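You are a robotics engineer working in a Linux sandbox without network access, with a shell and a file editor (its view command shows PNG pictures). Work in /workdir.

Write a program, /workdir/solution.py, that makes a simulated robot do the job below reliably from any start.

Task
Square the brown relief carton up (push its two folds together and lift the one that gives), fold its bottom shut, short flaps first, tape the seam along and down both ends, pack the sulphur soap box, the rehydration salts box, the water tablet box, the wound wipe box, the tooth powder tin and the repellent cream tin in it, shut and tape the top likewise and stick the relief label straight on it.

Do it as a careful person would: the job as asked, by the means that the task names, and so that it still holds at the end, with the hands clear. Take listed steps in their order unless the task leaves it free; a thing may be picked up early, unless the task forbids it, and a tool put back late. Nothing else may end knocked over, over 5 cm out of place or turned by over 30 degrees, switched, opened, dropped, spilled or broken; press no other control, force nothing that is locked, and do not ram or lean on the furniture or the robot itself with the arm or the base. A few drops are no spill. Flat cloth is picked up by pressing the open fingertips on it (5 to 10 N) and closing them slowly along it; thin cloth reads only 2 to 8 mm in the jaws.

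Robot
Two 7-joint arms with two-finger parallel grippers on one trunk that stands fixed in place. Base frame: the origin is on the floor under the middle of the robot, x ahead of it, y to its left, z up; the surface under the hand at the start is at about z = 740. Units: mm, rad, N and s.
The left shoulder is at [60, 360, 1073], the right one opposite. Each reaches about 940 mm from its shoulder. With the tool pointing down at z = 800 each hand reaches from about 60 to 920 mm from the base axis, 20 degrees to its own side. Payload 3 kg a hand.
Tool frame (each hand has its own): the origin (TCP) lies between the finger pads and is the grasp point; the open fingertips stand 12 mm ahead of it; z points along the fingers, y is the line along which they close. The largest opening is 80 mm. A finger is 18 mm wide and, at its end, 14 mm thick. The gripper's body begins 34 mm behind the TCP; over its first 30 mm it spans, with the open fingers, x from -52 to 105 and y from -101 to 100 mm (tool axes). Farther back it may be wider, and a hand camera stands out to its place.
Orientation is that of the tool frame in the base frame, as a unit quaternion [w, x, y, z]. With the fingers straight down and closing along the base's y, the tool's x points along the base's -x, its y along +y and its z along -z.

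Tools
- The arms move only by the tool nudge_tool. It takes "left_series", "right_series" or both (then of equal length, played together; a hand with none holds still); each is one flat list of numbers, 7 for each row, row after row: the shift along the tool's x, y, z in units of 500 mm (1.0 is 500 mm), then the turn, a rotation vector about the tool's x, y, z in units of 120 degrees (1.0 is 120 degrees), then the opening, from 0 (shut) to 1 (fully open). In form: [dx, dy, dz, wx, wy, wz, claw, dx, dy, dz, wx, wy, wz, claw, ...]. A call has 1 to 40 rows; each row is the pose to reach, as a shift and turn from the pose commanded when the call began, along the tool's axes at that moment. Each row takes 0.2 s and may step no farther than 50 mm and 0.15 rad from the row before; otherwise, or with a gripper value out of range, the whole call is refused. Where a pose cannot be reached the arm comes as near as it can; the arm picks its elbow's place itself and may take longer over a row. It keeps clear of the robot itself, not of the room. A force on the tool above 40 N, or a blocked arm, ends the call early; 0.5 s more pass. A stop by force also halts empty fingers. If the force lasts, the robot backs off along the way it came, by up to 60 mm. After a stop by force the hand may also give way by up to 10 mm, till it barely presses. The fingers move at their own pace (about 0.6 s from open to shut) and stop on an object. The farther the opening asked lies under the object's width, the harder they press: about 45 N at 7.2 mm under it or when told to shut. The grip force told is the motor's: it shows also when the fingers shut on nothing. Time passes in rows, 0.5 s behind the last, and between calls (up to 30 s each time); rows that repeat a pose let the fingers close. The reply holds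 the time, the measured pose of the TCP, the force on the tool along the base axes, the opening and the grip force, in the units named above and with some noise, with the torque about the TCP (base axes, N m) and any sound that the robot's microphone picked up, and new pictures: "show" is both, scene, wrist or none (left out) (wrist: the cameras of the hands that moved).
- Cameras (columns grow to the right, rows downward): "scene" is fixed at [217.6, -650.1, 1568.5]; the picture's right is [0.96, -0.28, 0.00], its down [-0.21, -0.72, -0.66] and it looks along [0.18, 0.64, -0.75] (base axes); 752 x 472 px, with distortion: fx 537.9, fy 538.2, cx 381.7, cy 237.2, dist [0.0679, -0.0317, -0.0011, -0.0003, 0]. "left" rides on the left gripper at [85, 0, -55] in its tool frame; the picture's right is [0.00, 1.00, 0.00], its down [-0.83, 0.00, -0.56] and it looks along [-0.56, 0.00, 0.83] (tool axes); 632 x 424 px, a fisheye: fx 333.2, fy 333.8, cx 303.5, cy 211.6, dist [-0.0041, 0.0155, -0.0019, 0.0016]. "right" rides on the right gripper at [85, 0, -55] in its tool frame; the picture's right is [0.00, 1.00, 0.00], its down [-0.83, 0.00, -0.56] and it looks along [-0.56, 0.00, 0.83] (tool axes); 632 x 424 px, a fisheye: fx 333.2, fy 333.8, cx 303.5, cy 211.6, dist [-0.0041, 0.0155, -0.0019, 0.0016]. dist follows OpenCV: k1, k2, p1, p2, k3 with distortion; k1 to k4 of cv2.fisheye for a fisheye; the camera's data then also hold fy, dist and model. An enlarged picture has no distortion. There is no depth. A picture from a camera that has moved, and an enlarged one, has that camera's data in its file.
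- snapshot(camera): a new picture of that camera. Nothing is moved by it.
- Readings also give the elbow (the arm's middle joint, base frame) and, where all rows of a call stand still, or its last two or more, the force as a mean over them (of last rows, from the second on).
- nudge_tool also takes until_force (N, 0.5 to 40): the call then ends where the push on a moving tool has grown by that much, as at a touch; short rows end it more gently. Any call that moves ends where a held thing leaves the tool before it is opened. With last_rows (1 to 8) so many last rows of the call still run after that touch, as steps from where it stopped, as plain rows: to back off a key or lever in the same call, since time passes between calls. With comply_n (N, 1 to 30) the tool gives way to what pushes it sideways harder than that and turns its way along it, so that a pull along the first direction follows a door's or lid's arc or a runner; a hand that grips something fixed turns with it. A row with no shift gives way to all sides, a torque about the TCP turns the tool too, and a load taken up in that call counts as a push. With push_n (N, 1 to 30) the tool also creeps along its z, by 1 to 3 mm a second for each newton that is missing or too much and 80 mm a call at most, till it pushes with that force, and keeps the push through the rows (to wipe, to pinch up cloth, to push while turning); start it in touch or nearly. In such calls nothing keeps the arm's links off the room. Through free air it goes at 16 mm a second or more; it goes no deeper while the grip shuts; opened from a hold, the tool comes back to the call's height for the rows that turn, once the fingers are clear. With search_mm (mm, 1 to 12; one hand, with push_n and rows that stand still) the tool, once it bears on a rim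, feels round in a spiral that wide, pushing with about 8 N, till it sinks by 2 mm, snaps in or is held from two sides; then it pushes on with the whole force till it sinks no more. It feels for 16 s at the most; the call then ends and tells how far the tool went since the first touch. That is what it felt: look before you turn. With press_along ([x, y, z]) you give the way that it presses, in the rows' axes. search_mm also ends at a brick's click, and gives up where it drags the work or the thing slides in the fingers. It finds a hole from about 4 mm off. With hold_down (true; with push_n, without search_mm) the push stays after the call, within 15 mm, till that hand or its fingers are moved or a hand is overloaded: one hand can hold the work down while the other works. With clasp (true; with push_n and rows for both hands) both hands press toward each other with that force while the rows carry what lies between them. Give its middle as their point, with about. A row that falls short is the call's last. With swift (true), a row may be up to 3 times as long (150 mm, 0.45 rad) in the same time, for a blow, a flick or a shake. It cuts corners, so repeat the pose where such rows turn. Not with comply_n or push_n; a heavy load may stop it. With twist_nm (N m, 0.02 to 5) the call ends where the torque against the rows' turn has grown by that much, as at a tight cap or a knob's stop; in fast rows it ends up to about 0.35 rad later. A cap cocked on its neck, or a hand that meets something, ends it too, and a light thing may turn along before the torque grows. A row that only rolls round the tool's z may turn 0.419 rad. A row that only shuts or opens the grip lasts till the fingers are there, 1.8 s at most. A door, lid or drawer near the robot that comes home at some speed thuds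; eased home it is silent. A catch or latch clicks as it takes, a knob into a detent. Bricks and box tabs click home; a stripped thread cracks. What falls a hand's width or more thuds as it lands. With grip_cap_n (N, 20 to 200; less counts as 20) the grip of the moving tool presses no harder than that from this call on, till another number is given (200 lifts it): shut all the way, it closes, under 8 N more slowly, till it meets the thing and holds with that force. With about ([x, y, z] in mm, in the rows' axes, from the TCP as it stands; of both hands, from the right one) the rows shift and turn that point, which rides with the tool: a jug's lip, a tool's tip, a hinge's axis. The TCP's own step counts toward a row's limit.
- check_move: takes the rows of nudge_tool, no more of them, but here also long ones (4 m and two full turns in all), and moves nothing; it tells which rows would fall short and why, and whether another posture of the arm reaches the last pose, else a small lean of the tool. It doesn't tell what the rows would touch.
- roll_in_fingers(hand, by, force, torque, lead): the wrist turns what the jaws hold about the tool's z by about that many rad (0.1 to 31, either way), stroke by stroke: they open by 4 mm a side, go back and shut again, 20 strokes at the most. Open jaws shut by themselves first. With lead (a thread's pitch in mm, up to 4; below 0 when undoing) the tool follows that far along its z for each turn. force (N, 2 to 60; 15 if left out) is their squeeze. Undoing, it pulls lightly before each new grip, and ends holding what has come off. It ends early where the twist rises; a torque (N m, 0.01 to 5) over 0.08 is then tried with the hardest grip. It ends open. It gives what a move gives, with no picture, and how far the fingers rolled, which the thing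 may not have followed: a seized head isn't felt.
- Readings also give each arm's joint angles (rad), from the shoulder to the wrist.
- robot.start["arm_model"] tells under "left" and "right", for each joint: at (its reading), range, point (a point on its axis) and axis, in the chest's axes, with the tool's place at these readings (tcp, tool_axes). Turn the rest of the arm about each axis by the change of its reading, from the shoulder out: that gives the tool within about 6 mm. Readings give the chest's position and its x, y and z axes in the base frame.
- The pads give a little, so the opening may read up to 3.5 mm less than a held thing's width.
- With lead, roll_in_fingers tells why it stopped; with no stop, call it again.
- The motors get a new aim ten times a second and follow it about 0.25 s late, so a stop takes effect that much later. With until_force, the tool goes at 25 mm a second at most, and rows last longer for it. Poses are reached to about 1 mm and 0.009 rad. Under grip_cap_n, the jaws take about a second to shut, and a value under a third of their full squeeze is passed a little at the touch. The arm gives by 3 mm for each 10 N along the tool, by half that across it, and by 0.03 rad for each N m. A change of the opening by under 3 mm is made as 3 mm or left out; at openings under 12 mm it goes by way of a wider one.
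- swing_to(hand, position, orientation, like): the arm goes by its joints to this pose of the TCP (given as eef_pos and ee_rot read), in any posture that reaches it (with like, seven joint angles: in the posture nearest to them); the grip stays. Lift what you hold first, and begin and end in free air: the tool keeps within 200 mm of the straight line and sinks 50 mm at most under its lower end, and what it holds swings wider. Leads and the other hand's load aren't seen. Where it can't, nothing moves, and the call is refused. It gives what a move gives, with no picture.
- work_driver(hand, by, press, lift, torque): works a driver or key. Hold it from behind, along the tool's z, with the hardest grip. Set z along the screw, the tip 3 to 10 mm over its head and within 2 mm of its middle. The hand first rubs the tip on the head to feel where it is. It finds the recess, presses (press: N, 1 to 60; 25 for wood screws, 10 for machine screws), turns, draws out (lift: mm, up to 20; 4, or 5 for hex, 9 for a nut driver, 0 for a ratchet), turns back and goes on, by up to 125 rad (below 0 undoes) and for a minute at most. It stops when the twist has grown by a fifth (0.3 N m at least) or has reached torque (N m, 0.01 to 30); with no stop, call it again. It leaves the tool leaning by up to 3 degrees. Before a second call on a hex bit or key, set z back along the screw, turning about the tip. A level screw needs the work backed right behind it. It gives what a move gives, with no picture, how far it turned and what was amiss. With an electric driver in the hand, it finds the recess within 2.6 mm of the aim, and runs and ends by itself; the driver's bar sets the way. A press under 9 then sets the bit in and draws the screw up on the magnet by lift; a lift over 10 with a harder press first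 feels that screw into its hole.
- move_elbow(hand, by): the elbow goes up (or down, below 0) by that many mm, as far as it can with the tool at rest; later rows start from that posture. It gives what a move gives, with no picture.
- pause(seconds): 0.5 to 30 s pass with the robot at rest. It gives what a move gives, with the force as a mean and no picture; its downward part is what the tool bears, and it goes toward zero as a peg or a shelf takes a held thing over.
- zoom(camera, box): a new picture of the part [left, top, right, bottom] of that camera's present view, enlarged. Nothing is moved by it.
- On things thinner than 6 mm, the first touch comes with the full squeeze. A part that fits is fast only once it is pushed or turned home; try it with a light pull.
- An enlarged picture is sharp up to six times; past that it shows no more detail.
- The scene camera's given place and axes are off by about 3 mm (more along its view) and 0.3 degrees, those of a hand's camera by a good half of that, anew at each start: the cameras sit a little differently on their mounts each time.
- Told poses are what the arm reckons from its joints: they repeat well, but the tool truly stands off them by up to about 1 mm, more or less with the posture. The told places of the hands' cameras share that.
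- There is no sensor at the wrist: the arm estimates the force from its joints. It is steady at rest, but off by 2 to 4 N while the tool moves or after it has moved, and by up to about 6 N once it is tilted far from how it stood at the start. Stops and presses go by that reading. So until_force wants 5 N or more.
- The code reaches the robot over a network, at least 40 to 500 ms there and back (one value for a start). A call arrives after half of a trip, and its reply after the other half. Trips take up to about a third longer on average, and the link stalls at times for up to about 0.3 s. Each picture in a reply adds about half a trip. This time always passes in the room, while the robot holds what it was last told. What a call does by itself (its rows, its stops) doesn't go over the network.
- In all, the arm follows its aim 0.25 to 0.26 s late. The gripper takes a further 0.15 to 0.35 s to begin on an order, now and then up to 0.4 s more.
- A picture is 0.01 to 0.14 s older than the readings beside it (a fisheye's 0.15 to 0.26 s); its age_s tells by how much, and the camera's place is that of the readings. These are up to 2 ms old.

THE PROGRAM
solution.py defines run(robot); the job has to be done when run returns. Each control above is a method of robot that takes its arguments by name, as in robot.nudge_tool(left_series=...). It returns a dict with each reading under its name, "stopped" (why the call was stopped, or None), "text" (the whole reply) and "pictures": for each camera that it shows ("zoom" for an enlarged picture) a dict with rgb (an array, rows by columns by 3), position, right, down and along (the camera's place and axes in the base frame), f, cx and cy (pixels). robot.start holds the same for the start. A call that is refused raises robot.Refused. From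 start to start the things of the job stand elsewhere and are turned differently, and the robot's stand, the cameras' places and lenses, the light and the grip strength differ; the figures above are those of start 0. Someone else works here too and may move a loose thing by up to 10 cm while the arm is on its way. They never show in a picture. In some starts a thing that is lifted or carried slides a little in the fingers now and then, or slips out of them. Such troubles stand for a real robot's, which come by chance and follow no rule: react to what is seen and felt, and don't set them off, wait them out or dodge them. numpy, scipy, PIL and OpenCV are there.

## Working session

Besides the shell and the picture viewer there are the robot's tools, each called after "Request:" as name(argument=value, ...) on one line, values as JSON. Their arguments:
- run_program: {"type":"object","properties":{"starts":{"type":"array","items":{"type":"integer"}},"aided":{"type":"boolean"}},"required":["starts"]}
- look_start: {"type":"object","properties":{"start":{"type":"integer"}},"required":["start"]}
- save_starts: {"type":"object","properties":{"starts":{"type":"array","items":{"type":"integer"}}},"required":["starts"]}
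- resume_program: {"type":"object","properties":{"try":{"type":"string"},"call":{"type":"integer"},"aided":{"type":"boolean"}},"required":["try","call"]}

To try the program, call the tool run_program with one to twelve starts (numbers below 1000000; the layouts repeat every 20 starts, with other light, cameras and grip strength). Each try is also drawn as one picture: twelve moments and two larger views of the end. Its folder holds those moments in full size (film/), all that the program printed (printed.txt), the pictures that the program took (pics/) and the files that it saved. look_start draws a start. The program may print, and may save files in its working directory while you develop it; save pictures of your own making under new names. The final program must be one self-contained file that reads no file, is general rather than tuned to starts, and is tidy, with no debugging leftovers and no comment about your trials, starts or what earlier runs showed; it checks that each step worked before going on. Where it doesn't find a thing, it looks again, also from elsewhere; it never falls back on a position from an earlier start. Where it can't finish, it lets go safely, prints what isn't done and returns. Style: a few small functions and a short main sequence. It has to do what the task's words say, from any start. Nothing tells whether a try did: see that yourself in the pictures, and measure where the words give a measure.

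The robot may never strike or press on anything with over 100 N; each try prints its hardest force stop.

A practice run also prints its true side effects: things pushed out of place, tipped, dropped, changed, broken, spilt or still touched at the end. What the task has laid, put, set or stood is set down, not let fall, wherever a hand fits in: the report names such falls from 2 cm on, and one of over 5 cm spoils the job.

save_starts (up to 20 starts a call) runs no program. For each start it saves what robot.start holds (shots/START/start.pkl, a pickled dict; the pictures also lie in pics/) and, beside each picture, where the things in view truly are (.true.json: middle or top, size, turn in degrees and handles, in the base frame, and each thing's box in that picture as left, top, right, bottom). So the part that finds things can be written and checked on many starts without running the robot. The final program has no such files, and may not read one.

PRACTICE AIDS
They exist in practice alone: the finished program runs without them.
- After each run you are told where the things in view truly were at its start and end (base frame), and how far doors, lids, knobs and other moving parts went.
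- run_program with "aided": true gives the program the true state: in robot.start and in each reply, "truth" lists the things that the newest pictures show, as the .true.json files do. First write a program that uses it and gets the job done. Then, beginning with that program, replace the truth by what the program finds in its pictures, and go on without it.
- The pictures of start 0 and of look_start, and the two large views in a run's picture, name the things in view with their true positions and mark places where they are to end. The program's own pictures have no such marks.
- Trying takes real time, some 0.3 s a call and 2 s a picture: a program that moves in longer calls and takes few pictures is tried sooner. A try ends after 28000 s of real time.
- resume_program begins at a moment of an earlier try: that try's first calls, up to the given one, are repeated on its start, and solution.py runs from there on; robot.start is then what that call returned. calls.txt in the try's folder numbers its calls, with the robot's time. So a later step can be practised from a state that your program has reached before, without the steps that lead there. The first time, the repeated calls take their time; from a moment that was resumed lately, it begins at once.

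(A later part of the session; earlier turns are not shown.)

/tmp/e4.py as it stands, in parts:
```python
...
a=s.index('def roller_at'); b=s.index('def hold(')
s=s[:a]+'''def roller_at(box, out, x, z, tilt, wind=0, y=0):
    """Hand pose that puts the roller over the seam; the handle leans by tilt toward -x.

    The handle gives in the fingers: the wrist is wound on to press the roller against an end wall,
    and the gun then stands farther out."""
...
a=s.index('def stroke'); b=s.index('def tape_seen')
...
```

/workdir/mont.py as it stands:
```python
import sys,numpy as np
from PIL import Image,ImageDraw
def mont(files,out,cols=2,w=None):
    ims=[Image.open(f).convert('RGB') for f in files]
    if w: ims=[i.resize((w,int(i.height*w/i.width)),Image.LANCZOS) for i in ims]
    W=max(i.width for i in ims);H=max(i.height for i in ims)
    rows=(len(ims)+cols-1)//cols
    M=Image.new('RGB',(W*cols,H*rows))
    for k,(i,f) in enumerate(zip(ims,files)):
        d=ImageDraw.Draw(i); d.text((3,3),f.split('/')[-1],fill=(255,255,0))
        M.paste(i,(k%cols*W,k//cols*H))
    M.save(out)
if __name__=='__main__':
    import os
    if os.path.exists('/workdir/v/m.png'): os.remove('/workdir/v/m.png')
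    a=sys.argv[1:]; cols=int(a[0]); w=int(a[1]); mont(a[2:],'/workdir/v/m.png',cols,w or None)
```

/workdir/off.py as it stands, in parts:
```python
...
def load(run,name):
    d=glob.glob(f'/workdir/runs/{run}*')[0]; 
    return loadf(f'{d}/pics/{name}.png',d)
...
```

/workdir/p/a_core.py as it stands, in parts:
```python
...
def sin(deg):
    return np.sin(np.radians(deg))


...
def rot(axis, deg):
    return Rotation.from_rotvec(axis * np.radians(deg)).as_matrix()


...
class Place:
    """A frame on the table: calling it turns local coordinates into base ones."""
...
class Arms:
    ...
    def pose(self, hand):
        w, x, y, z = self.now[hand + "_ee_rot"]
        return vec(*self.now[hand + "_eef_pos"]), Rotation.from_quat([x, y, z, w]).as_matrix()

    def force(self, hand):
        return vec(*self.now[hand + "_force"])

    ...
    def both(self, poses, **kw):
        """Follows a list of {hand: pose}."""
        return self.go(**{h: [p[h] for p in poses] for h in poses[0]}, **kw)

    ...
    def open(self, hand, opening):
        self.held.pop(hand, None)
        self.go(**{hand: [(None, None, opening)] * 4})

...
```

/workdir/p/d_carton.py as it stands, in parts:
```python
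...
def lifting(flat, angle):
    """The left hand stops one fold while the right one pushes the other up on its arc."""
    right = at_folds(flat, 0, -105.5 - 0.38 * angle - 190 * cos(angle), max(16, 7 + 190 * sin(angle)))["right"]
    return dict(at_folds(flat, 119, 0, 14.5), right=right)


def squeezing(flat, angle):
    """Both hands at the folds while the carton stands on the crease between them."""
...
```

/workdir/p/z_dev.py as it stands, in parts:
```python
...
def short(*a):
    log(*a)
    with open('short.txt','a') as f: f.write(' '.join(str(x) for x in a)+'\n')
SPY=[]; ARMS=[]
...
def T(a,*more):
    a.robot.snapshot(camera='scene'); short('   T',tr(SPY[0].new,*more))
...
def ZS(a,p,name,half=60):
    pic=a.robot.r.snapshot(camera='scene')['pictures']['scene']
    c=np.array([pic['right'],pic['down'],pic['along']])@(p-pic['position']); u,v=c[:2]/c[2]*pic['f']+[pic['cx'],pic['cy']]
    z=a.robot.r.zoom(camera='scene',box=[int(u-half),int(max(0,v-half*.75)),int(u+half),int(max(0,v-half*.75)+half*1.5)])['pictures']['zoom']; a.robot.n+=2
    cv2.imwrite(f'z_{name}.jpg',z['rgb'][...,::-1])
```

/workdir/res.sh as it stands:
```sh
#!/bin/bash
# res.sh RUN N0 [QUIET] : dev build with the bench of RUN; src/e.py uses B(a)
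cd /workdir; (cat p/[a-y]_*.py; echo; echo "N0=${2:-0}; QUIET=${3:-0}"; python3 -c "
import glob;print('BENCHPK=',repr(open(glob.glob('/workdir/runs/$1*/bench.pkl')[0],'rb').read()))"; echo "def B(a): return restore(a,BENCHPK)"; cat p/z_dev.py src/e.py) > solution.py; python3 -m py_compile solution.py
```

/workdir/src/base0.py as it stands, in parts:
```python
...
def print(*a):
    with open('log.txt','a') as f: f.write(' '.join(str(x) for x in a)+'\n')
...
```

```bash
cd /workdir && for r in 113_start14 113_start19; do echo "## $r"; head -3 runs/$r/short.txt >/dev/null; grep -E "edges" runs/$r/short.txt; awk '/>> square the/,/>> stand it/' runs/$r/log.txt | cut -c1-260 | head -40; done
```

```text
## 113_start14
edges 320.0 -764.0 508.0 826.0 open (435,1,0.0) park (520,-509,0.0) spot (510,-119,33.0) worth 65
>> square the carton up @36
37[77] r[496,-501,1059] F[1,0,0] q[-0.3,-0.2,0.0,2.2,0.0,1.2,-0.0] 
38[80]S r[515,-184,1056] F[2,1,1] q[0.4,-0.1,0.0,2.2,0.0,1.1,-0.0] 
39[81] r[515,-182,1057] F[2,1,1] q[0.4,-0.1,0.0,2.2,0.0,1.1,0.0] 
40[83] r[515,-182,1057] F[2,1,1] q[0.4,-0.1,0.0,2.2,0.0,1.1,0.0] 
  fit@40 carton (544,-72,8.2)  0.96 | C[543,-70,742] y-82 t0 I[504,-76,838] kw 178 lw 2 rw 2
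41[86] r[558,-164,772] F[1,-1,2] q[0.4,0.5,0.0,2.2,0.0,0.4,0.2] 
42[89] r[558,-164,766] F[-1,-2,8] q[0.4,0.5,0.0,2.2,-0.0,0.4,0.2] 
43[95] r[437,-92,766] F[5,0,7] q[0.6,0.4,-0.0,2.5,0.0,0.2,0.6] 
44[97] r[435,-93,1008] F[3,1,0] q[0.6,-0.2,-0.0,2.4,-0.0,0.9,0.6] 
45[99]S r[421,-103,1060] F[-1,2,0] q[0.6,-0.2,0.0,2.3,0.0,1.2,-0.0] 
46[100] r[422,-103,1060] F[-1,2,0] q[0.6,-0.2,0.0,2.3,0.0,1.2,-0.0] 
47[101] r[422,-103,1060] F[-1,2,0] q[0.6,-0.2,0.0,2.3,0.0,1.2,-0.0] 
  fit@47 carton (432,4,0.9)  0.96 | C[437,3,742] y-90 t0 I[398,3,838] kw 178 lw 2 rw 2
48[106] l[430,138,780] F[1,0,1] q[0.4,0.3,0.1,2.6,-0.1,0.2,-0.9] r[436,-320,781] F[0,2,0] q[0.4,0.3,-0.2,2.7,0.4,0.2,-1.8] 
49[108] l[429,138,755] F[2,0,2] q[0.5,0.4,0.1,2.6,-0.2,0.2,-0.9] r[437,-320,756] F[0,1,0] q[0.3,0.4,-0.1,2.7,0.5,0.1,-1.8] 
50[111] l[429,129,754] F[0,13,4] q[0.5,0.4,0.1,2.6,-0.2,0.2,-0.9] r[436,-298,757] F[2,-15,3] q[0.4,0.4,-0.1,2.7,0.5,0.1,-1.8] 
51[115] l[427,131,781] F[1,1,1] q[0.5,0.3,0.1,2.6,-0.2,0.3,-0.9] r[435,-288,854] F[0,1,1] q[0.7,-0.0,-0.5,2.8,-0.0,0.4,-1.4] in row 19 (left hand): the force on the tool passed its limit at 41 N (the readings are from after the stop); the commande
RETRY 51 stopped in row 19 (left hand): the force on the tool passed its limit at 41 N (the readings are from after the stop); the commanded pose is now the measured one ['square_up:763', 'touched:206']
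52[120] l[428,132,1089] F[2,0,1] q[0.4,-0.4,0.1,2.4,0.0,1.1,-1.0] 
53[123] r[436,-289,1090] F[0,2,0] q[0.6,-0.6,-0.4,2.5,-0.2,1.2,-1.2] 
54[124] r[436,-289,1090] F[0,2,0] q[0.6,-0.6,-0.4,2.5,-0.2,1.2,-1.2] 
55[127]S r[419,-100,1059] F[0,0,-1] q[0.6,-0.2,-0.0,2.3,-0.0,1.2,0.0] 
56[129] r[420,-101,1059] F[1,0,0] q[0.6,-0.2,-0.0,2.3,-0.0,1.2,-0.0] 
57[130] r[420,-101,1059] F[1,0,0] q[0.6,-0.2,-0.0,2.3,-0.0,1.2,-0.0] 
  fit@57 carton (430,5,2.3)  0.97 | C[434,5,742] y-88 t0 I[394,4,838] kw 178 lw 2 rw 2
58[134] l[425,139,779] F[2,1,1] q[0.4,0.3,0.1,2.6,-0.1,0.2,-0.9] r[442,-317,780] F[1,1,-1] q[0.5,0.3,-0.2,2.7,0.4,0.2,-1.8] 
59[136] l[425,139,755] F[1,0,1] q[0.5,0.4,0.1,2.6,-0.2,0.2,-0.9] r[442,-316,756] F[1,1,0] q[0.4,0.4,-0.1,2.7,0.5,0.1,-1.9] 
60[138] l[425,130,754] F[0,15,7] q[0.5,0.4,0.1,2.6,-0.2,0.2,-0.8] r[441,-297,756] F[2,-18,0] q[0.4,0.4,-0.1,2.7,0.5,0.1,-1.8] 
61[147] l[430,34,901] F[1,0,0] q[0.4,0.1,0.3,2.5,0.4,0.4,-1.2] r[437,-178,934] F[1,0,0] q[0.9,-0.2,-0.4,2.7,0.1,0.6,-1.2] 
63[181] l[428,80,857] F[2,-1,1] q[0.4,0.2,0.2,2.6,0.0,0.4,-0.9] r[439,-234,908] F[1,0,2] q[0.8,-0.2,-0.5,2.7,-0.1,0.6,-1.2] 
64[182] l[427,140,916] F[2,0,0] q[0.3,-0.1,0.2,2.6,0.1,0.6,-1.1] r[439,-274,968] F[0,1,0] q[0.7,-0.4,-0.5,2.7,-0.2,0.8,-1.2] 
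65[185] l[305,120,1227] F[1,0,0] q[0.4,-0.9,0.2,2.5,0.3,1.3,-0.4] r[433,-289,1227] F[-1,2,1] q[0.7,-0.7,-0.4,2.3,-0.0,1.4,-1.3] 
66[186] l[306,120,1226] F[2,0,0] q[0.4,-0.9,0.2,2.5,0.3,1.3,-0.4] r[433,-289,1227] F[0,1,1] q[0.7,-0.7,-0.4,2.3,-0.0,1.4,-1.3] 
  fit@66 carton (387,-165,0.2) [85] 0.58 | I[394,4,838]
RETRY 66 the carton did not stay square ['square_up:767', 'find_tube:623']
67[188] l[306,120,1226] F[1,0,0] q[0.4,-0.9,0.2,2.5,0.3,1.3,-0.4] 
68[189] r[433,-289,1227] F[0,1,1] q[0.7,-0.7,-0.4,2.3,-0.0,1.4,-1.3] 
69[191] r[433,-289,1227] F[0,1,1] q[0.7,-0.7,-0.4,2.3,-0.0,1.4,-1.3] 
70[193]S r[420,-100,1059] F[0,1,1] q[0.6,-0.2,0.0,2.3,0.0,1.2,-0.0] 
## 113_start19
edges 420.0 -912.0 356.0 882.0 open (535,-217,0.0) park (620,-727,0.0) spot (550,-227,33.0) worth 16
>> square the carton up @107
108[174] r[537,-673,1044] F[1,1,-2] q[-0.5,0.1,-0.1,2.1,0.0,0.9,-0.0] 
109[176]S r[540,-303,1057] F[0,0,-1] q[0.1,-0.1,0.1,2.2,0.0,1.2,-0.0] 
110[177] r[541,-304,1057] F[0,0,0] q[0.1,-0.1,0.1,2.2,0.0,1.2,-0.0] 
111[178] r[541,-304,1057] F[0,0,0] q[0.1,-0.1,0.1,2.2,0.0,1.2,-0.0] 
  fit@111 carton (600,-202,-10.1)  0.96 | C[601,-200,742] y-100 t0 I[562,-193,838] kw 178 lw 2
112[180] r[583,-295,772] F[1,2,0] q[0.1,0.5,0.0,2.3,0.0,0.4,0.3] 
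113[183] r[583,-295,766] F[-1,1,7] q[0.1,0.5,-0.0,2.3,-0.0,0.4,0.3] 
114[185] r[537,-312,766] F[2,2,8] q[0.1,0.4,0.0,2.4,-0.1,0.3,0.1] 
115[187] r[535,-313,1008] F[0,0,0] q[0.0,-0.1,0.1,2.4,0.0,0.9,0.1] 
116[188]S r[512,-314,1059] F[-1,-1,-1] q[0.0,-0.2,0.0,2.3,0.0,1.2,-0.0] 
117[189] r[512,-314,1059] F[-1,-1,-1] q[0.0,-0.2,0.1,2.3,0.0,1.2,-0.0] 
118[190] r[512,-314,1059] F[-1,-1,-1] q[0.0,-0.2,0.1,2.3,0.0,1.2,-0.0] 
  fit@118 carton (533,-219,0.5)  0.97 | C[537,-215,742] y-90 t0 I[497,-215,838] kw 178 lw 2
119[195] l[530,-85,778] F[-1,-1,2] q[0.4,0.8,0.4,1.8,-0.4,0.7,-0.5] r[536,-543,780] F[0,0,0] q[-0.1,0.5,-0.2,2.3,0.2,0.4,-2.1] 
120[196] l[531,-85,754] F[0,-1,3] q[0.4,0.8,0.4,1.8,-0.5,0.6,-0.5] r[537,-543,757] F[0,0,2] q[-0.2,0.5,-0.2,2.3,0.3,0.3,-2.1] 
121[199] l[532,-94,753] F[-2,13,5] q[0.4,0.9,0.4,1.7,-0.5,0.7,-0.5] r[536,-521,758] F[1,-15,-2] q[-0.1,0.5,-0.2,2.3,0.3,0.3,-2.1] 
122[204] l[533,-93,787] F[-2,-1,2] q[0.4,0.8,0.4,1.7,-0.4,0.7,-0.5] r[536,-510,867] F[-1,2,-1] q[-0.0,0.2,-0.3,2.4,0.1,0.5,-1.9] in row 20 (left hand): the force on the tool passed its limit at 42 N (the readings are from after the stop); the commande
RETRY 122 stopped in row 20 (left hand): the force on the tool passed its limit at 42 N (the readings are from after the stop); the commanded pose is now the measured one ['square_up:763', 'touched:206']
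123[207] l[533,-92,1090] F[-1,-1,-1] q[0.3,0.4,0.5,1.6,-0.2,1.3,-0.7] 
124[210] r[535,-511,1091] F[0,0,1] q[-0.0,-0.2,-0.3,2.2,-0.1,1.1,-1.8] 
125[211] r[535,-511,1091] F[0,0,1] q[-0.0,-0.2,-0.3,2.2,-0.1,1.1,-1.8] 
126[214]S r[511,-315,1059] F[1,1,-2] q[0.0,-0.2,0.1,2.3,0.0,1.2,-0.0] 
127[216] r[512,-316,1059] F[0,2,-2] q[0.0,-0.2,0.1,2.3,0.0,1.2,-0.0] 
128[216] r[512,-316,1059] F[0,2,-2] q[0.0,-0.2,0.1,2.3,0.0,1.2,-0.0] 
  fit@128 carton (537,-227,1.0)  0.98 | C[538,-223,742] y-89 t0 I[499,-223,838] kw 176 lw 4
129[221] l[535,-93,781] F[-1,-1,1] q[0.4,0.8,0.4,1.7,-0.4,0.7,-0.5] r[544,-551,781] F[-1,0,1] q[-0.2,0.5,-0.2,2.3,0.2,0.4,-2.1] 
130[222] l[535,-94,756] F[-1,-2,2] q[0.4,0.8,0.3,1.7,-0.4,0.6,-0.5] r[543,-551,757] F[-1,2,0] q[-0.2,0.5,-0.2,2.3,0.3,0.3,-2.1] 
131[224] l[536,-103,755] F[-3,12,4] q[0.5,0.9,0.3,1.7,-0.4,0.7,-0.5] r[543,-529,757] F[1,-13,1] q[-0.1,0.5,-0.2,2.3,0.3,0.3,-2.1] 
132[232] l[537,-199,902] F[-1,1,1] q[0.4,0.7,0.5,1.6,-0.3,0.7,-0.6] r[540,-411,933] F[0,-1,1] q[0.0,0.0,-0.2,2.4,0.2,0.7,-1.9] 
   132 TEXT ['heard: thud']
134[265] l[537,-154,858] F[-1,-1,2] q[0.5,0.8,0.4,1.6,-0.3,0.8,-0.5] r[542,-467,908] F[-2,2,0] q[-0.0,0.1,-0.2,2.4,0.1,0.6,-1.9] 
135[267] l[536,-93,918] F[0,-2,1] q[0.3,0.5,0.5,1.8,-0.3,0.8,-0.6] r[541,-506,968] F[-2,2,0] q[-0.0,0.0,-0.3,2.3,0.0,0.8,-1.9] 
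136[270] l[409,-113,1227] F[0,-1,1] q[0.3,-0.1,0.6,1.8,0.1,1.1,-0.1] r[537,-520,1228] F[0,1,0] q[-0.1,-0.1,-0.3,1.8,0.2,1.6,-2.0] 
137[270] l[409,-113,1227] F[0,-1,1] q[0.3,-0.1,0.6,1.8,0.1,1.1,-0.1] r[537,-520,1228] F[0,1,0] q[-0.1,-0.1,-0.3,1.8,0.2,1.6,-2.0] 
  fit@137 carton (490,-400,-0.9) [87] 0.59 | C[544,-224,742] y-92 t0 I[504,-223,838]
RETRY 137 the carton did not stay square ['square_up:767', 'find_tube:623']
138[271] l[409,-113,1227] F[0,-1,1] q[0.3,-0.1,0.6,1.8,0.1,1.1,-0.1] 
139[272] r[537,-520,1228] F[0,1,0] q[-0.1,-0.1,-0.3,1.8,0.2,1.6,-2.0] 
140[273] r[537,-520,1228] F[0,1,0] q[-0.1,-0.1,-0.3,1.8,0.2,1.6,-2.0] 
```

```bash
cd /workdir && for r in runs/11[23]_*; do echo -n "$(basename $r) "; awk '/>> square the/,/>> stand it/' $r/log.txt | grep -E "^[0-9]+\[[0-9]+\] l.* r" | sed -n '3,4p' | sed -E 's/ q\[[^]]*\]//g' | cut -c1-75 | tr '\n' '|'; echo; done; sed -n 48,54p runs/113_start14/calls.txt | cut -c1-100; cat src/st.py | head -20
```

```text
112_start10 62[109] l[394,-109,754] F[-1,16,3] r[392,-537,758] F[0,-18,-2] |63[117] l[394,-207,901] F[0,1,0] r[393,-419,934] F[0,-1,0] |
112_start11 46[89] l[392,-49,755] F[-1,17,4] r[390,-476,756] F[0,-20,0] |47[97] l[392,-145,902] F[-1,5,-2] r[390,-358,933] F[0,-7,-2] |
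112_start12 50[85] l[393,-57,754] F[-1,15,6] r[391,-484,757] F[-2,-18,-1] |51[93] l[394,-154,901] F[0,3,0] r[392,-366,933] F[0,-3,0] |
112_start3 50[84] l[387,-1,754] F[-2,11,5] r[394,-428,758] F[-1,-17,-1] |51[92] l[389,-97,901] F[1,4,-1] r[392,-311,933] F[2,-4,0] |
112_start5 103[189] l[492,51,755] F[-3,15,4] r[485,-377,756] F[1,-17,3] |104[197] l[489,-45,902] F[0,2,-2] r[487,-259,932] F[-3,-4,-1] |
112_start6 46[84] l[434,-93,754] F[-2,17,6] r[438,-520,757] F[2,-18,-3] |47[92] l[435,-190,901] F[-1,4,3] r[436,-401,933] F[0,-2,-2] |
112_start7 54[95] l[387,2,755] F[2,15,4] r[393,-425,756] F[-1,-17,4] |55[103] l[389,-95,901] F[3,5,1] r[392,-308,932] F[0,-3,0] |
112_start8 50[91] l[394,-150,756] F[0,15,4] r[392,-578,757] F[0,-19,-1] |51[99] l[394,-247,902] F[-1,6,-1] r[391,-460,933] F[1,-7,0] |
113_start13 
113_start14 50[111] l[429,129,754] F[0,13,4] r[436,-298,757] F[2,-15,3] |51[115] l[427,131,781] F[1,1,1] r[435,-288,854] F[0,1,1] in row 19 (left ha|
113_start15 
113_start16 66[135] l[487,42,754] F[-3,15,6] r[485,-385,756] F[1,-17,0] |67[143] l[486,-56,900] F[0,2,2] r[485,-267,933] F[0,-2,0] |
113_start17 54[95] l[391,-95,753] F[0,14,5] r[391,-523,756] F[1,-15,0] |55[103] l[390,-192,899] F[1,5,-2] r[390,-406,933] F[0,-4,1] |
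113_start18 54[90] l[537,-43,754] F[-1,11,4] r[533,-470,756] F[1,-14,1] |55[98] l[536,-140,901] F[1,-1,1] r[534,-353,932] F[0,-2,2] |
113_start19 121[199] l[532,-94,753] F[-2,13,5] r[536,-521,758] F[1,-15,-2] |122[204] l[533,-93,787] F[-2,-1,2] r[536,-510,867] F[-1,2,-1] in row 20 (le|
48 106.3 s nudge_tool
49 107.8 s nudge_tool
50 110.7 s nudge_tool
51 115.4 s nudge_tool
52 119.5 s nudge_tool
53 123.0 s nudge_tool
54 124.1 s nudge_tool
def main(a):
    b=B(a); a.held={'right':22}
    box=Place(*BOX)
    stroke(a,box.moved(0,5),crease+3)
    a.go(right=[gun_grip(b.park,120),gun_grip(b.park,20),gun_grip(b.park,1)],step=25); a.open('right',60)
    pics = look_round(a, {h: camera_pose(box(s * 90, 0, crease - 30), box.yaw - 50 - s * 88, 42, 400) for h, s in HANDS})
    box, _ = find_box(a, box, crease, (80, 90, 80, 90), pics)
    tape_seen(pics, box, crease + 3)
```

```bash
cd /workdir && cat > src/e.py <<'E'
def main(a):
    b=B(a); flat=Place(432,4,0.9)
    for h,p in lifting(flat,2).items(): a.aim[h]=p
    a.both([lifting(flat, angle) for angle in range(4, 21, 2)])
    for angle in (24,28,30): a.both([lifting(flat, angle)]); T(a,'carton')
    ZS(a,flat(0,-50,40),'a30',110)
    for angle in range(35,124,4):
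        a.both([squeezing(flat, angle)]); short(angle,a.force('left').round(),a.force('right').round(),(a.pose('left')[0]-a.aim['left'][0]).round(),(a.pose('right')[0]-a.aim['right'][0]).round())
        if angle<72 or angle%12==11: T(a,'carton')
        if angle in (39,47,55): ZS(a,flat(0,-50,40),'a%d'%angle,110)
E
./res.sh 113_start14 50 1
```

```text
(no output)
```

Request:
resume_program(try="113_start14", call=50, aided=true)

```text
start 14: the program ran to its end; ended at 125 s after 13 calls; force stops 0; side effects: relief carton right is still touched; relief carton left is still touched; relief carton does not stay where it was left; picture: runs/114_start14/film.png
truly, at the start (base frame, mm): brown relief carton middle [543.0, -70.0, 742.0], turned -82.0 degrees; sulphur soap box middle [427.0, 424.0, 754.0], turned 177.0 degrees; brown relief carton inside top [504.0, -76.0, 838.0], turned -82.0 degrees; rehydration salts box middle [501.0, 317.0, 756.0], turned -134.0 degrees; water tablet box middle [416.0, 283.0, 752.0], turned -94.0 degrees; wound wipe box middle [517.0, 197.0, 755.0], turned -154.0 degrees; tooth powder tin middle [652.0, 412.0, 757.0], turned -103.0 degrees; repellent cream tin middle [611.0, 332.0, 754.0], turned 160.0 degrees; relief label middle [634.0, 172.0, 815.0], turned -75.0 degrees; brown relief carton back wall middle [570.0, -258.0, 752.0], turned to 178.0 degrees (shut 90.0, open 0.0); brown relief carton left wall middle [541.0, -55.0, 749.0], turned to 2.0 degrees (shut 90.0, open 0.0); brown relief carton back top flap middle [663.0, -245.0, 752.0], turned to 0.0 degrees (shut 90.0, open 0.0); brown relief carton right wall middle [573.0, -273.0, 745.0], turned to 2.0 degrees (shut 90.0, open 0.0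); brown relief carton left top flap middle [630.0, -42.0, 749.0], turned to 0.0 degrees (shut 90.0, open 0.0); brown relief carton front top flap middle [636.0, -57.0, 742.0], turned to 0.0 degrees (shut 90.0, open 0.0); brown relief carton back bottom flap middle [478.0, -271.0, 752.0], turned to 0.0 degrees (shut 90.0, open 0.0)
truly, at the end (base frame, mm): brown relief carton middle [434.0, 14.0, 782.0], turned -89.0 degrees; sulphur soap box middle [427.0, 424.0, 754.0], turned 177.0 degrees; brown relief carton inside top [394.0, 30.0, 877.0], turned -89.0 degrees; rehydration salts box middle [501.0, 317.0, 756.0], turned -134.0 degrees; water tablet box middle [416.0, 283.0, 752.0], turned -94.0 degrees; wound wipe box middle [517.0, 197.0, 755.0], turned -154.0 degrees; tooth powder tin middle [652.0, 412.0, 757.0], turned -103.0 degrees; repellent cream tin middle [611.0, 332.0, 754.0], turned 160.0 degrees; relief label middle [634.0, 172.0, 815.0], turned -75.0 degrees; brown relief carton left wall middle [434.0, 30.0, 786.0], turned to 2.1 degrees (shut 90.0, open 0.0); brown relief carton right wall middle [436.0, -188.0, 820.0], turned to 2.1 degrees (shut 90.0, open 0.0); brown relief carton back wall middle [436.0, -171.0, 825.0], turned to 177.9 degrees (shut 90.0, open 0.0); brown relief carton left bottom flap middle [344.0, 29.0, 786.0], turned to 0.0 degrees (shut 90.0, open 0.0); brown relief carton right bottom flap middle [346.0, -189.0, 820.0], turned to -0.0 degrees (shut 90.0, open 0.0); brown relief carton right top flap middle [526.0, -187.0, 820.0], turned to -0.0 degrees (shut 90.0, open 0.0); brown relief carton left top flap middle [524.0, 31.0, 786.0], turned to 0.0 degrees (shut 90.0, open 0.0)
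truly, parts that move: brown relief carton back wall turns from 90 (shut) to 0 (open) degrees: 178 at the start, 177.9 to 178 on the way, 177.9 at the end; brown relief carton left wall turns from 90 (shut) to 0 (open) degrees: 2 at the start, 2 to 2.1 on the way, 2.1 at the end; brown relief carton back top flap turns from 90 (shut) to 0 (open) degrees: 0 at the start, 0 to 0 on the way, 0 at the end; brown relief carton right wall turns from 90 (shut) to 0 (open) degrees: 2 at the start, 2 to 2.1 on the way, 2.1 at the end; brown relief carton left top flap turns from 90 (shut) to 0 (open) degrees: 0 at the start, 0 to 0 on the way, 0 at the end; brown relief carton front top flap turns from 90 (shut) to 0 (open) degrees: 0 at the start, 0 to 0 on the way, 0 at the end; brown relief carton back bottom flap turns from 90 (shut) to 0 (open) degrees: 0 at the start, 0 to 0 on the way, 0 at the end; brown relief carton right bottom flap turns from 90 (shut) to 0 (open) degrees: -0 at the start, -0 to -0 on the way, -0 at the end
```

```bash
cd /workdir && d=$(ls -d runs/114*); cut -c1-200 $d/short.txt; python3 mont.py 2 700 $d/z_a*.jpg
```

```text
   T C[435,12,760] y-90 t9 I[395,28,855] kw 178 lw 2
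   T C[435,14,763] y-90 t11 I[395,33,858] kw 178 lw 2
   T C[435,15,765] y-90 t12 I[395,35,859] kw 178 lw 2
35 [-0. 24. -5.] [  1. -22.   3.] [-2. 11. -5.] [ 0. -8.  1.]
   T C[434,13,776] y-89 t10 I[395,30,871] kw 178 lw 2
TROUBLE 62 a pose was out of reach ['check:31']
```

View /workdir/v/m.png

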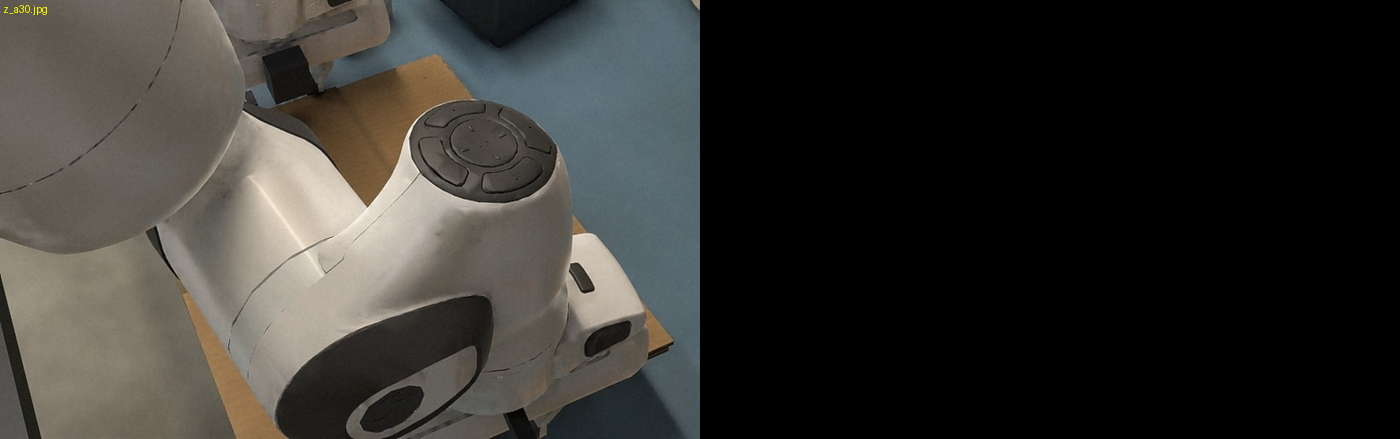

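```bash
cd /workdir && grep -E "fit@.* carton" runs/113_start16/short.txt | head -4; cat >> p/z_dev.py <<'E'
def LW(a,*tag):
    a.robot.snapshot(camera='scene'); t=SPY[0].new; w=[v['now'] for n,v in t.items() if n.endswith(('left wall','right wall'))]+[180-v['now'] for n,v in t.items() if n.endswith('back wall')]
    c=t.get('brown relief carton',{})
    short(*tag,'F',a.force('left').round()[1:],a.force('right').round()[1:],'z',round(a.pose('left')[0][2]-740,1),round(a.pose('right')[0][2]-740,1),'wall',w[:1],'tilt',c.get('tilt'),c.get('centre'))
E
cat > src/e.py <<'E'
def main(a):
    b=B(a); flat=Place(*FL)
    for h,p in lifting(flat,2).items(): a.aim[h]=p
    LW(a,2)
    for angle in range(4,21,2): a.both([lifting(flat, angle)]); LW(a,angle)
E
grep -E "^6[3-6]\[" runs/113_start16/log.txt | cut -c1-100
```

```text
  fit@8 carton (644,-79,-5.2)  0.96 | I[604,-72,838]
  fit@56 carton (642,-80,-4.8)  0.97 | C[644,-76,742] y-95 t0 I[604,-72,838] kw 178 lw 2 rw 2
  fit@63 carton (485,-84,-0.0)  0.97 | C[489,-80,742] y-91 t0 I[449,-80,838] kw 178 lw 2 rw 2
  fit@72 carton (490,-133,-0.2) [75] 0.99 | C[490,-130,742] y-90 t0 I[450,-130,839] kw 106 rw 74
63[126] r[471,-186,1059] F[0,1,0] q[0.4,-0.2,0.0,2.3,0.0,1.2,0.0] 
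64[130] l[487,49,779] F[0,0,4] q[0.5,0.5,0.1,2.3,-0.1,0.4,-0.9] r[484,-406,780] F[0,0,0] q[0.2,0.3,-
65[132] l[487,50,755] F[0,-1,3] q[0.6,0.6,0.0,2.3,-0.1,0.3,-0.9] r[484,-405,755] F[-1,1,0] q[0.2,0.4
66[135] l[487,42,754] F[-3,15,6] q[0.6,0.6,0.0,2.2,-0.1,0.4,-0.9] r[485,-385,756] F[1,-17,0] q[0.2,0
```

```bash
cd /workdir && sed -i 's/FL)/485,-84,0)/' src/e.py && ./res.sh 113_start16 66 1
```

```text
(no output)
```

Request:
resume_program(try="113_start16", call=66, aided=true)

```text
start 16: the program ran to its end; ended at 136 s after 1 calls; force stops 0; side effects: relief carton is still touched; relief carton right is still touched; relief carton back is still touched; relief carton left is still touched; picture: runs/115_start16/film.png
truly, at the start (base frame, mm): brown relief carton middle [644.0, -76.0, 742.0], turned -95.0 degrees; sulphur soap box middle [534.0, 99.0, 754.0], turned -11.0 degrees; brown relief carton inside top [604.0, -72.0, 838.0], turned -95.0 degrees; rehydration salts box middle [445.0, 315.0, 756.0], turned 152.0 degrees; water tablet box middle [413.0, 216.0, 752.0], turned -117.0 degrees; wound wipe box middle [596.0, 334.0, 755.0], turned -139.0 degrees; tooth powder tin middle [714.0, 231.0, 757.0], turned -91.0 degrees; repellent cream tin middle [731.0, 310.0, 754.0], turned -135.0 degrees; relief label middle [666.0, 116.0, 815.0], turned -90.0 degrees; brown relief carton left bottom flap middle [555.0, -53.0, 749.0], turned to 0.0 degrees (shut 90.0, open 0.0); brown relief carton front bottom flap middle [550.0, -67.0, 742.0], turned to 0.0 degrees (shut 90.0, open 0.0); brown relief carton left wall middle [645.0, -61.0, 749.0], turned to 2.0 degrees (shut 90.0, open 0.0); brown relief carton back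 bottom flap middle [532.0, -256.0, 752.0], turned to 0.0 degrees (shut 90.0, open 0.0); brown relief carton right bottom flap middle [535.0, -272.0, 745.0], turned to -0.0 degrees (shut 90.0, open 0.0); brown relief carton back wall middle [626.0, -265.0, 752.0], turned to 178.0 degrees (shut 90.0, open 0.0); brown relief carton right wall middle [624.0, -280.0, 745.0], turned to 2.0 degrees (shut 90.0, open 0.0)
truly, at the end (base frame, mm): brown relief carton middle [489.0, -77.0, 742.0], turned -90.0 degrees; sulphur soap box middle [534.0, 99.0, 754.0], turned -11.0 degrees; brown relief carton inside top [449.0, -76.0, 838.0], turned -90.0 degrees; rehydration salts box middle [445.0, 315.0, 756.0], turned 152.0 degrees; water tablet box middle [413.0, 216.0, 752.0], turned -117.0 degrees; wound wipe box middle [596.0, 334.0, 755.0], turned -139.0 degrees; tooth powder tin middle [714.0, 231.0, 757.0], turned -91.0 degrees; repellent cream tin middle [731.0, 310.0, 754.0], turned -135.0 degrees; relief label middle [666.0, 116.0, 815.0], turned -90.0 degrees; brown relief carton left wall middle [489.0, -61.0, 749.0], turned to 2.1 degrees (shut 90.0, open 0.0); brown relief carton right wall middle [487.0, -282.0, 745.0], turned to 2.1 degrees (shut 90.0, open 0.0); brown relief carton back wall middle [487.0, -266.0, 752.0], turned to 178.0 degrees (shut 90.0, open 0.0); brown relief carton left bottom flap middle [399.0, -61.0, 749.0], turned to 0.0 degrees (shut 90.0, open 0.0); brown relief carton right bottom flap middle [397.0, -281.0, 745.0], turned to -0.0 degrees (shut 90.0, open 0.0); brown relief carton left top flap middle [579.0, -62.0, 749.0], turned to 0.0 degrees (shut 90.0, open 0.0); brown relief carton right top flap middle [577.0, -282.0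, 745.0], turned to -0.0 degrees (shut 90.0, open 0.0)
truly, parts that move: brown relief carton left bottom flap turns from 90 (shut) to 0 (open) degrees: 0 at the start, 0 to 0 on the way, 0 at the end; brown relief carton front bottom flap turns from 90 (shut) to 0 (open) degrees: 0 at the start, 0 to 0 on the way, 0 at the end; brown relief carton left wall turns from 90 (shut) to 0 (open) degrees: 2 at the start, 2 to 2.1 on the way, 2.1 at the end; brown relief carton back bottom flap turns from 90 (shut) to 0 (open) degrees: 0 at the start, 0 to 0 on the way, 0 at the end; brown relief carton right bottom flap turns from 90 (shut) to 0 (open) degrees: -0 at the start, -0 to -0 on the way, -0 at the end; brown relief carton back wall turns from 90 (shut) to 0 (open) degrees: 178 at the start, 177.9 to 178 on the way, 178 at the end; brown relief carton right wall turns from 90 (shut) to 0 (open) degrees: 2 at the start, 2 to 2.1 on the way, 2.1 at the end; brown relief carton left top flap turns from 90 (shut) to 0 (open) degrees: 0 at the start, 0 to 0 on the way, 0 at the end
```

```bash
cd /workdir && d=$(ls -d runs/115*); cut -c1-200 $d/short.txt; python3 - <<'E'
import json
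t=json.load(open('/workdir/runs/113_start14/truth.json'))
for n,v in t.items():
    if 'wall' in n or n=='brown relief carton': print(n,{k:v[k] for k in v if k not in('name','box')})
E
```

```text
Traceback (most recent call last):
  File "solution.py", line 1535, in run
    try: main(a)
         ~~~~^^^
  File "solution.py", line 1584, in main
    b=B(a); flat=Place(*485,-84,0)
                 ~~~~~^^^^^^^^^^^^
TypeError: Value after * must be an iterable, not int

brown relief carton {'centre': [543.0, -70.0, 742.0], 'size': [220.0, 91.0, 4.0], 'yaw': -82.0, 'tilt': 0, 'foot_top_z': [740.0, 743.0]}
brown relief carton back wall {'centre': [570.0, -258.0, 752.0], 'moves': 'turns', 'axis': [-0.99, -0.14, 0.0], 'pivot': [586.0, -367.0, 750.0], 'now': 178.0, 'shut_open': [90.0, 0.0]}
brown relief carton left wall {'centre': [541.0, -55.0, 749.0], 'moves': 'turns', 'axis': [-0.99, -0.14, 0.0], 'pivot': [555.0, -149.0, 751.0], 'now': 2.0, 'shut_open': [90.0, 0.0]}
brown relief carton right wall {'centre': [573.0, -273.0, 745.0], 'moves': 'turns', 'axis': [-0.99, -0.14, 0.0], 'pivot': [559.0, -179.0, 743.0], 'now': 2.0, 'shut_open': [90.0, 0.0]}
```

```bash
cd /workdir && sed -i 's/Place(\*485/Place(485/' src/e.py && ./res.sh 113_start16 66 1
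```

```text
(no output)
```

Request:
resume_program(try="113_start16", call=66, aided=true)

```text
start 16: the program ran to its end; ended at 152 s after 19 calls; force stops 0; side effects: relief carton right is still touched; relief carton left is still touched; picture: runs/116_start16/film.png
truly, at the start (base frame, mm): brown relief carton middle [644.0, -76.0, 742.0], turned -95.0 degrees; sulphur soap box middle [534.0, 99.0, 754.0], turned -11.0 degrees; brown relief carton inside top [604.0, -72.0, 838.0], turned -95.0 degrees; rehydration salts box middle [445.0, 315.0, 756.0], turned 152.0 degrees; water tablet box middle [413.0, 216.0, 752.0], turned -117.0 degrees; wound wipe box middle [596.0, 334.0, 755.0], turned -139.0 degrees; tooth powder tin middle [714.0, 231.0, 757.0], turned -91.0 degrees; repellent cream tin middle [731.0, 310.0, 754.0], turned -135.0 degrees; relief label middle [666.0, 116.0, 815.0], turned -90.0 degrees; brown relief carton left bottom flap middle [555.0, -53.0, 749.0], turned to 0.0 degrees (shut 90.0, open 0.0); brown relief carton front bottom flap middle [550.0, -67.0, 742.0], turned to 0.0 degrees (shut 90.0, open 0.0); brown relief carton left wall middle [645.0, -61.0, 749.0], turned to 2.0 degrees (shut 90.0, open 0.0); brown relief carton back bottom flap middle [532.0, -256.0, 752.0], turned to 0.0 degrees (shut 90.0, open 0.0); brown relief carton right bottom flap middle [535.0, -272.0, 745.0], turned to -0.0 degrees (shut 90.0, open 0.0); brown relief carton back wall middle [626.0, -265.0, 752.0], turned to 178.0 degrees (shut 90.0, open 0.0); brown relief carton right wall middle [624.0, -280.0, 745.0], turned to 2.0 degrees (shut 90.0, open 0.0)
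truly, at the end (base frame, mm): brown relief carton middle [490.0, -79.0, 742.0], turned -90.0 degrees; sulphur soap box middle [534.0, 99.0, 754.0], turned -11.0 degrees; water tablet box middle [413.0, 216.0, 752.0], turned -117.0 degrees; wound wipe box middle [596.0, 334.0, 755.0], turned -139.0 degrees; tooth powder tin middle [714.0, 231.0, 757.0], turned -91.0 degrees; repellent cream tin middle [731.0, 310.0, 754.0], turned -135.0 degrees; relief label middle [666.0, 116.0, 815.0], turned -90.0 degrees; brown relief carton left wall middle [490.0, -58.0, 778.0], turned to 19.9 degrees (shut 90.0, open 0.0); brown relief carton right wall middle [490.0, -279.0, 774.0], turned to 19.9 degrees (shut 90.0, open 0.0); brown relief carton back wall middle [490.0, -258.0, 810.0], turned to 160.1 degrees (shut 90.0, open 0.0); brown relief carton left bottom flap middle [400.0, -58.0, 778.0], turned to 0.0 degrees (shut 90.0, open 0.0); brown relief carton right bottom flap middle [400.0, -279.0, 774.0], turned to -0.0 degrees (shut 90.0, open 0.0); brown relief carton left top flap middle [580.0, -58.0, 778.0], turned to 0.0 degrees (shut 90.0, open 0.0); brown relief carton right top flap middle [579.0, -279.0, 774.0], turned to -0.0 degrees (shut 90.0, open 0.0); brown relief carton back bottom flap middle [396.0, -257.0, 810.0], turned to 0.0 degrees (shut 90.0, open 0.0); brown relief carton front bottom flap middle [396.0, -79.0, 742.0], turned to 0.0 degrees (shut 90.0, open 0.0)
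truly, parts that move: brown relief carton left bottom flap turns from 90 (shut) to 0 (open) degrees: 0 at the start, 0 to 0 on the way, 0 at the end; brown relief carton front bottom flap turns from 90 (shut) to 0 (open) degrees: 0 at the start, 0 to 0 on the way, 0 at the end; brown relief carton left wall turns from 90 (shut) to 0 (open) degrees: 2 at the start, 2 to 19.9 on the way, 19.9 at the end; brown relief carton back bottom flap turns from 90 (shut) to 0 (open) degrees: 0 at the start, 0 to 0 on the way, 0 at the end; brown relief carton right bottom flap turns from 90 (shut) to 0 (open) degrees: -0 at the start, -0 to -0 on the way, -0 at the end; brown relief carton back wall turns from 90 (shut) to 0 (open) degrees: 178 at the start, 160.1 to 178 on the way, 160.1 at the end; brown relief carton right wall turns from 90 (shut) to 0 (open) degrees: 2 at the start, 2 to 19.9 on the way, 19.9 at the end; brown relief carton left top flap turns from 90 (shut) to 0 (open) degrees: 0 at the start, 0 to 0 on the way, 0 at the end
```

```bash
cd /workdir && d=$(ls -d runs/116*); cut -c1-200 $d/short.txt; grep -n "open\|lift\|squeez" NOTES* notes* 2>/dev/null | head
```

```text
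2 F [15.  6.] [-17.  -0.] z 13.8 15.9 wall [2.1] tilt 0 [489.0, -77.0, 742.0]
4 F [16.  6.] [-17.  -1.] z 13.8 19.8 wall [3.2] tilt 0 [489.0, -76.0, 742.0]
6 F [16.  7.] [-12.  -0.] z 13.8 26.6 wall [5.2] tilt 0 [489.0, -77.0, 742.0]
8 F [16.  7.] [-13.  -1.] z 13.8 33.0 wall [7.2] tilt 0 [489.0, -77.0, 742.0]
10 F [15.  6.] [-12.   0.] z 13.7 39.4 wall [9.5] tilt 0 [489.0, -77.0, 742.0]
12 F [15.  6.] [-11.  -0.] z 13.7 45.7 wall [11.7] tilt 0 [490.0, -77.0, 742.0]
14 F [13.  4.] [-10.  -0.] z 13.7 52.1 wall [13.7] tilt 0 [490.0, -78.0, 742.0]
16 F [12.  5.] [-11.  -0.] z 13.7 58.9 wall [15.8] tilt 0 [490.0, -78.0, 742.0]
18 F [11.  4.] [-9. -1.] z 13.7 65.3 wall [17.8] tilt 0 [490.0, -79.0, 742.0]
20 F [10.  4.] [-10.   1.] z 13.9 72.0 wall [19.9] tilt 0 [490.0, -79.0, 742.0]
```

```bash
cd /workdir && cat > src/e.py <<'E'
def main(a):
    b=B(a); flat=Place(432,4,0.9)
    def var(angle,extra,ll,lr,zl=14.5,zr=16):
        p=lifting(flat,angle); (pl,Rl,o),(pr,Rr,_)=p['left'],p['right']
        return {'left':(pl-extra*Y+(zl-14.5)*Z+12*sin(ll)*Y,rot(X,-ll)@Rl,o),'right':(pr+extra*Y+(zr-16)*Z-12*sin(lr)*Y,rot(X,lr)@Rr,o)}
    for v in [(0,0,0),(0,8,0),(0,0,-6),(0,8,-6),(3,0,0),(6,0,0),(0,8,0,15.5),(4,8,0,15.5)]:
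        a.both([var(2,-14,*v[1:])],step=5); a.both([var(2,*v)],step=3); LW(a,v,2)
        a.both([var(4,*v),var(5,*v)]); LW(a,'   ',5)
        a.both([var(2,*v),var(2,-14,*v[1:])],step=5)
E
./res.sh 113_start14 49 1
```

```text
(no output)
```

Request:
resume_program(try="113_start14", call=49, aided=true)

```text
start 14: the program ran to its end; ended at 175 s after 48 calls; force stops 0; side effects: none; picture: runs/117_start14/film.png
truly, at the start (base frame, mm): brown relief carton middle [543.0, -70.0, 742.0], turned -82.0 degrees; sulphur soap box middle [427.0, 424.0, 754.0], turned 177.0 degrees; brown relief carton inside top [504.0, -76.0, 838.0], turned -82.0 degrees; rehydration salts box middle [501.0, 317.0, 756.0], turned -134.0 degrees; water tablet box middle [416.0, 283.0, 752.0], turned -94.0 degrees; wound wipe box middle [517.0, 197.0, 755.0], turned -154.0 degrees; tooth powder tin middle [652.0, 412.0, 757.0], turned -103.0 degrees; repellent cream tin middle [611.0, 332.0, 754.0], turned 160.0 degrees; relief label middle [634.0, 172.0, 815.0], turned -75.0 degrees; brown relief carton back wall middle [570.0, -258.0, 752.0], turned to 178.0 degrees (shut 90.0, open 0.0); brown relief carton left wall middle [541.0, -55.0, 749.0], turned to 2.0 degrees (shut 90.0, open 0.0); brown relief carton back top flap middle [663.0, -245.0, 752.0], turned to 0.0 degrees (shut 90.0, open 0.0); brown relief carton right wall middle [573.0, -273.0, 745.0], turned to 2.0 degrees (shut 90.0, open 0.0); brown relief carton left top flap middle [630.0, -42.0, 749.0], turned to 0.0 degrees (shut 90.0, open 0.0); brown relief carton front top flap middle [636.0, -57.0, 742.0], turned to 0.0 degrees (shut 90.0, open 0.0); brown relief carton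 back bottom flap middle [478.0, -271.0, 752.0], turned to 0.0 degrees (shut 90.0, open 0.0)
truly, at the end (base frame, mm): brown relief carton middle [433.0, 10.0, 742.0], turned -89.0 degrees; sulphur soap box middle [427.0, 424.0, 754.0], turned 177.0 degrees; brown relief carton inside top [393.0, 10.0, 838.0], turned -89.0 degrees; rehydration salts box middle [501.0, 317.0, 756.0], turned -134.0 degrees; water tablet box middle [416.0, 283.0, 752.0], turned -94.0 degrees; wound wipe box middle [517.0, 197.0, 755.0], turned -154.0 degrees; tooth powder tin middle [652.0, 412.0, 757.0], turned -103.0 degrees; repellent cream tin middle [611.0, 332.0, 754.0], turned 160.0 degrees; relief label middle [634.0, 172.0, 815.0], turned -75.0 degrees; brown relief carton right wall middle [435.0, -195.0, 745.0], turned to 2.0 degrees (shut 90.0, open 0.0); brown relief carton left wall middle [432.0, 25.0, 749.0], turned to 2.0 degrees (shut 90.0, open 0.0); brown relief carton back wall middle [435.0, -180.0, 752.0], turned to 178.0 degrees (shut 90.0, open 0.0); brown relief carton right bottom flap middle [345.0, -196.0, 745.0], turned to -0.0 degrees (shut 90.0, open 0.0); brown relief carton right top flap middle [525.0, -194.0, 745.0], turned to -0.0 degrees (shut 90.0, open 0.0); brown relief carton left bottom flap middle [342.0, 24.0, 749.0], turned to 0.0 degrees (shut 90.0, open 0.0); brown relief carton left top flap middle [522.0, 26.0, 749.0], turned to 0.0 degrees (shut 90.0, open 0.0)
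truly, parts that move: brown relief carton back wall turns from 90 (shut) to 0 (open) degrees: 178 at the start, 175.9 to 178 on the way, 178 at the end; brown relief carton left wall turns from 90 (shut) to 0 (open) degrees: 2 at the start, 2 to 4.1 on the way, 2 at the end; brown relief carton back top flap turns from 90 (shut) to 0 (open) degrees: 0 at the start, 0 to 0 on the way, 0 at the end; brown relief carton right wall turns from 90 (shut) to 0 (open) degrees: 2 at the start, 2 to 2 on the way, 2 at the end; brown relief carton left top flap turns from 90 (shut) to 0 (open) degrees: 0 at the start, 0 to 0 on the way, 0 at the end; brown relief carton front top flap turns from 90 (shut) to 0 (open) degrees: 0 at the start, 0 to 0 on the way, 0 at the end; brown relief carton back bottom flap turns from 90 (shut) to 0 (open) degrees: 0 at the start, 0 to 0 on the way, 0 at the end; brown relief carton right bottom flap turns from 90 (shut) to 0 (open) degrees: -0 at the start, -0 to -0 on the way, -0 at the end
```

```bash
cd /workdir && d=$(ls -d runs/117*); cut -c1-200 $d/short.txt
```

```text
(0, 0, 0) 2 F [18.  4.] [-16.   1.] z 14.8 16.7 wall [2.0] tilt 0 [435.0, 10.0, 742.0]
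    5 F [16.  3.] [-15.   0.] z 14.7 23.1 wall [4.0] tilt 0 [435.0, 10.0, 742.0]
(0, 8, 0) 2 F [15.  3.] [-16.   2.] z 14.8 16.9 wall [2.0] tilt 0 [435.0, 10.0, 742.0]
    5 F [16.  2.] [-14.   0.] z 14.8 23.1 wall [2.0] tilt 1 [435.0, 10.0, 743.0]
(0, 0, -6) 2 F [19.  5.] [-18.   2.] z 14.5 16.3 wall [2.0] tilt 0 [435.0, 10.0, 742.0]
    5 F [18.  4.] [-16.   1.] z 14.5 23.3 wall [4.1] tilt 0 [434.0, 10.0, 742.0]
(0, 8, -6) 2 F [17.  3.] [-18.   2.] z 14.6 16.2 wall [2.0] tilt 0 [434.0, 11.0, 742.0]
    5 F [16.  2.] [-15.  -0.] z 14.6 23.4 wall [2.0] tilt 1 [434.0, 10.0, 744.0]
(3, 0, 0) 2 F [27.  5.] [-24.   2.] z 14.7 16.6 wall [2.0] tilt 0 [434.0, 10.0, 742.0]
    5 F [26.  5.] [-23.  -0.] z 14.7 23.3 wall [4.0] tilt 0 [434.0, 10.0, 742.0]
(6, 0, 0) 2 F [32.  7.] [-33.   2.] z 14.7 16.8 wall [2.0] tilt 0 [434.0, 10.0, 742.0]
    5 F [32.  6.] [-31.   2.] z 14.7 23.9 wall [4.1] tilt 0 [433.0, 10.0, 742.0]
(0, 8, 0, 15.5) 2 F [17.  3.] [-14.   2.] z 15.3 16.9 wall [2.0] tilt 0 [433.0, 10.0, 742.0]
    5 F [17.  4.] [-13.  -0.] z 15.2 23.6 wall [2.0] tilt 1 [433.0, 10.0, 743.0]
(4, 8, 0, 15.5) 2 F [27.  3.] [-28.   3.] z 15.2 16.8 wall [2.0] tilt 0 [433.0, 11.0, 742.0]
    5 F [26.  3.] [-24.   2.] z 15.2 23.7 wall [4.1] tilt 0 [433.0, 10.0, 742.0]
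```

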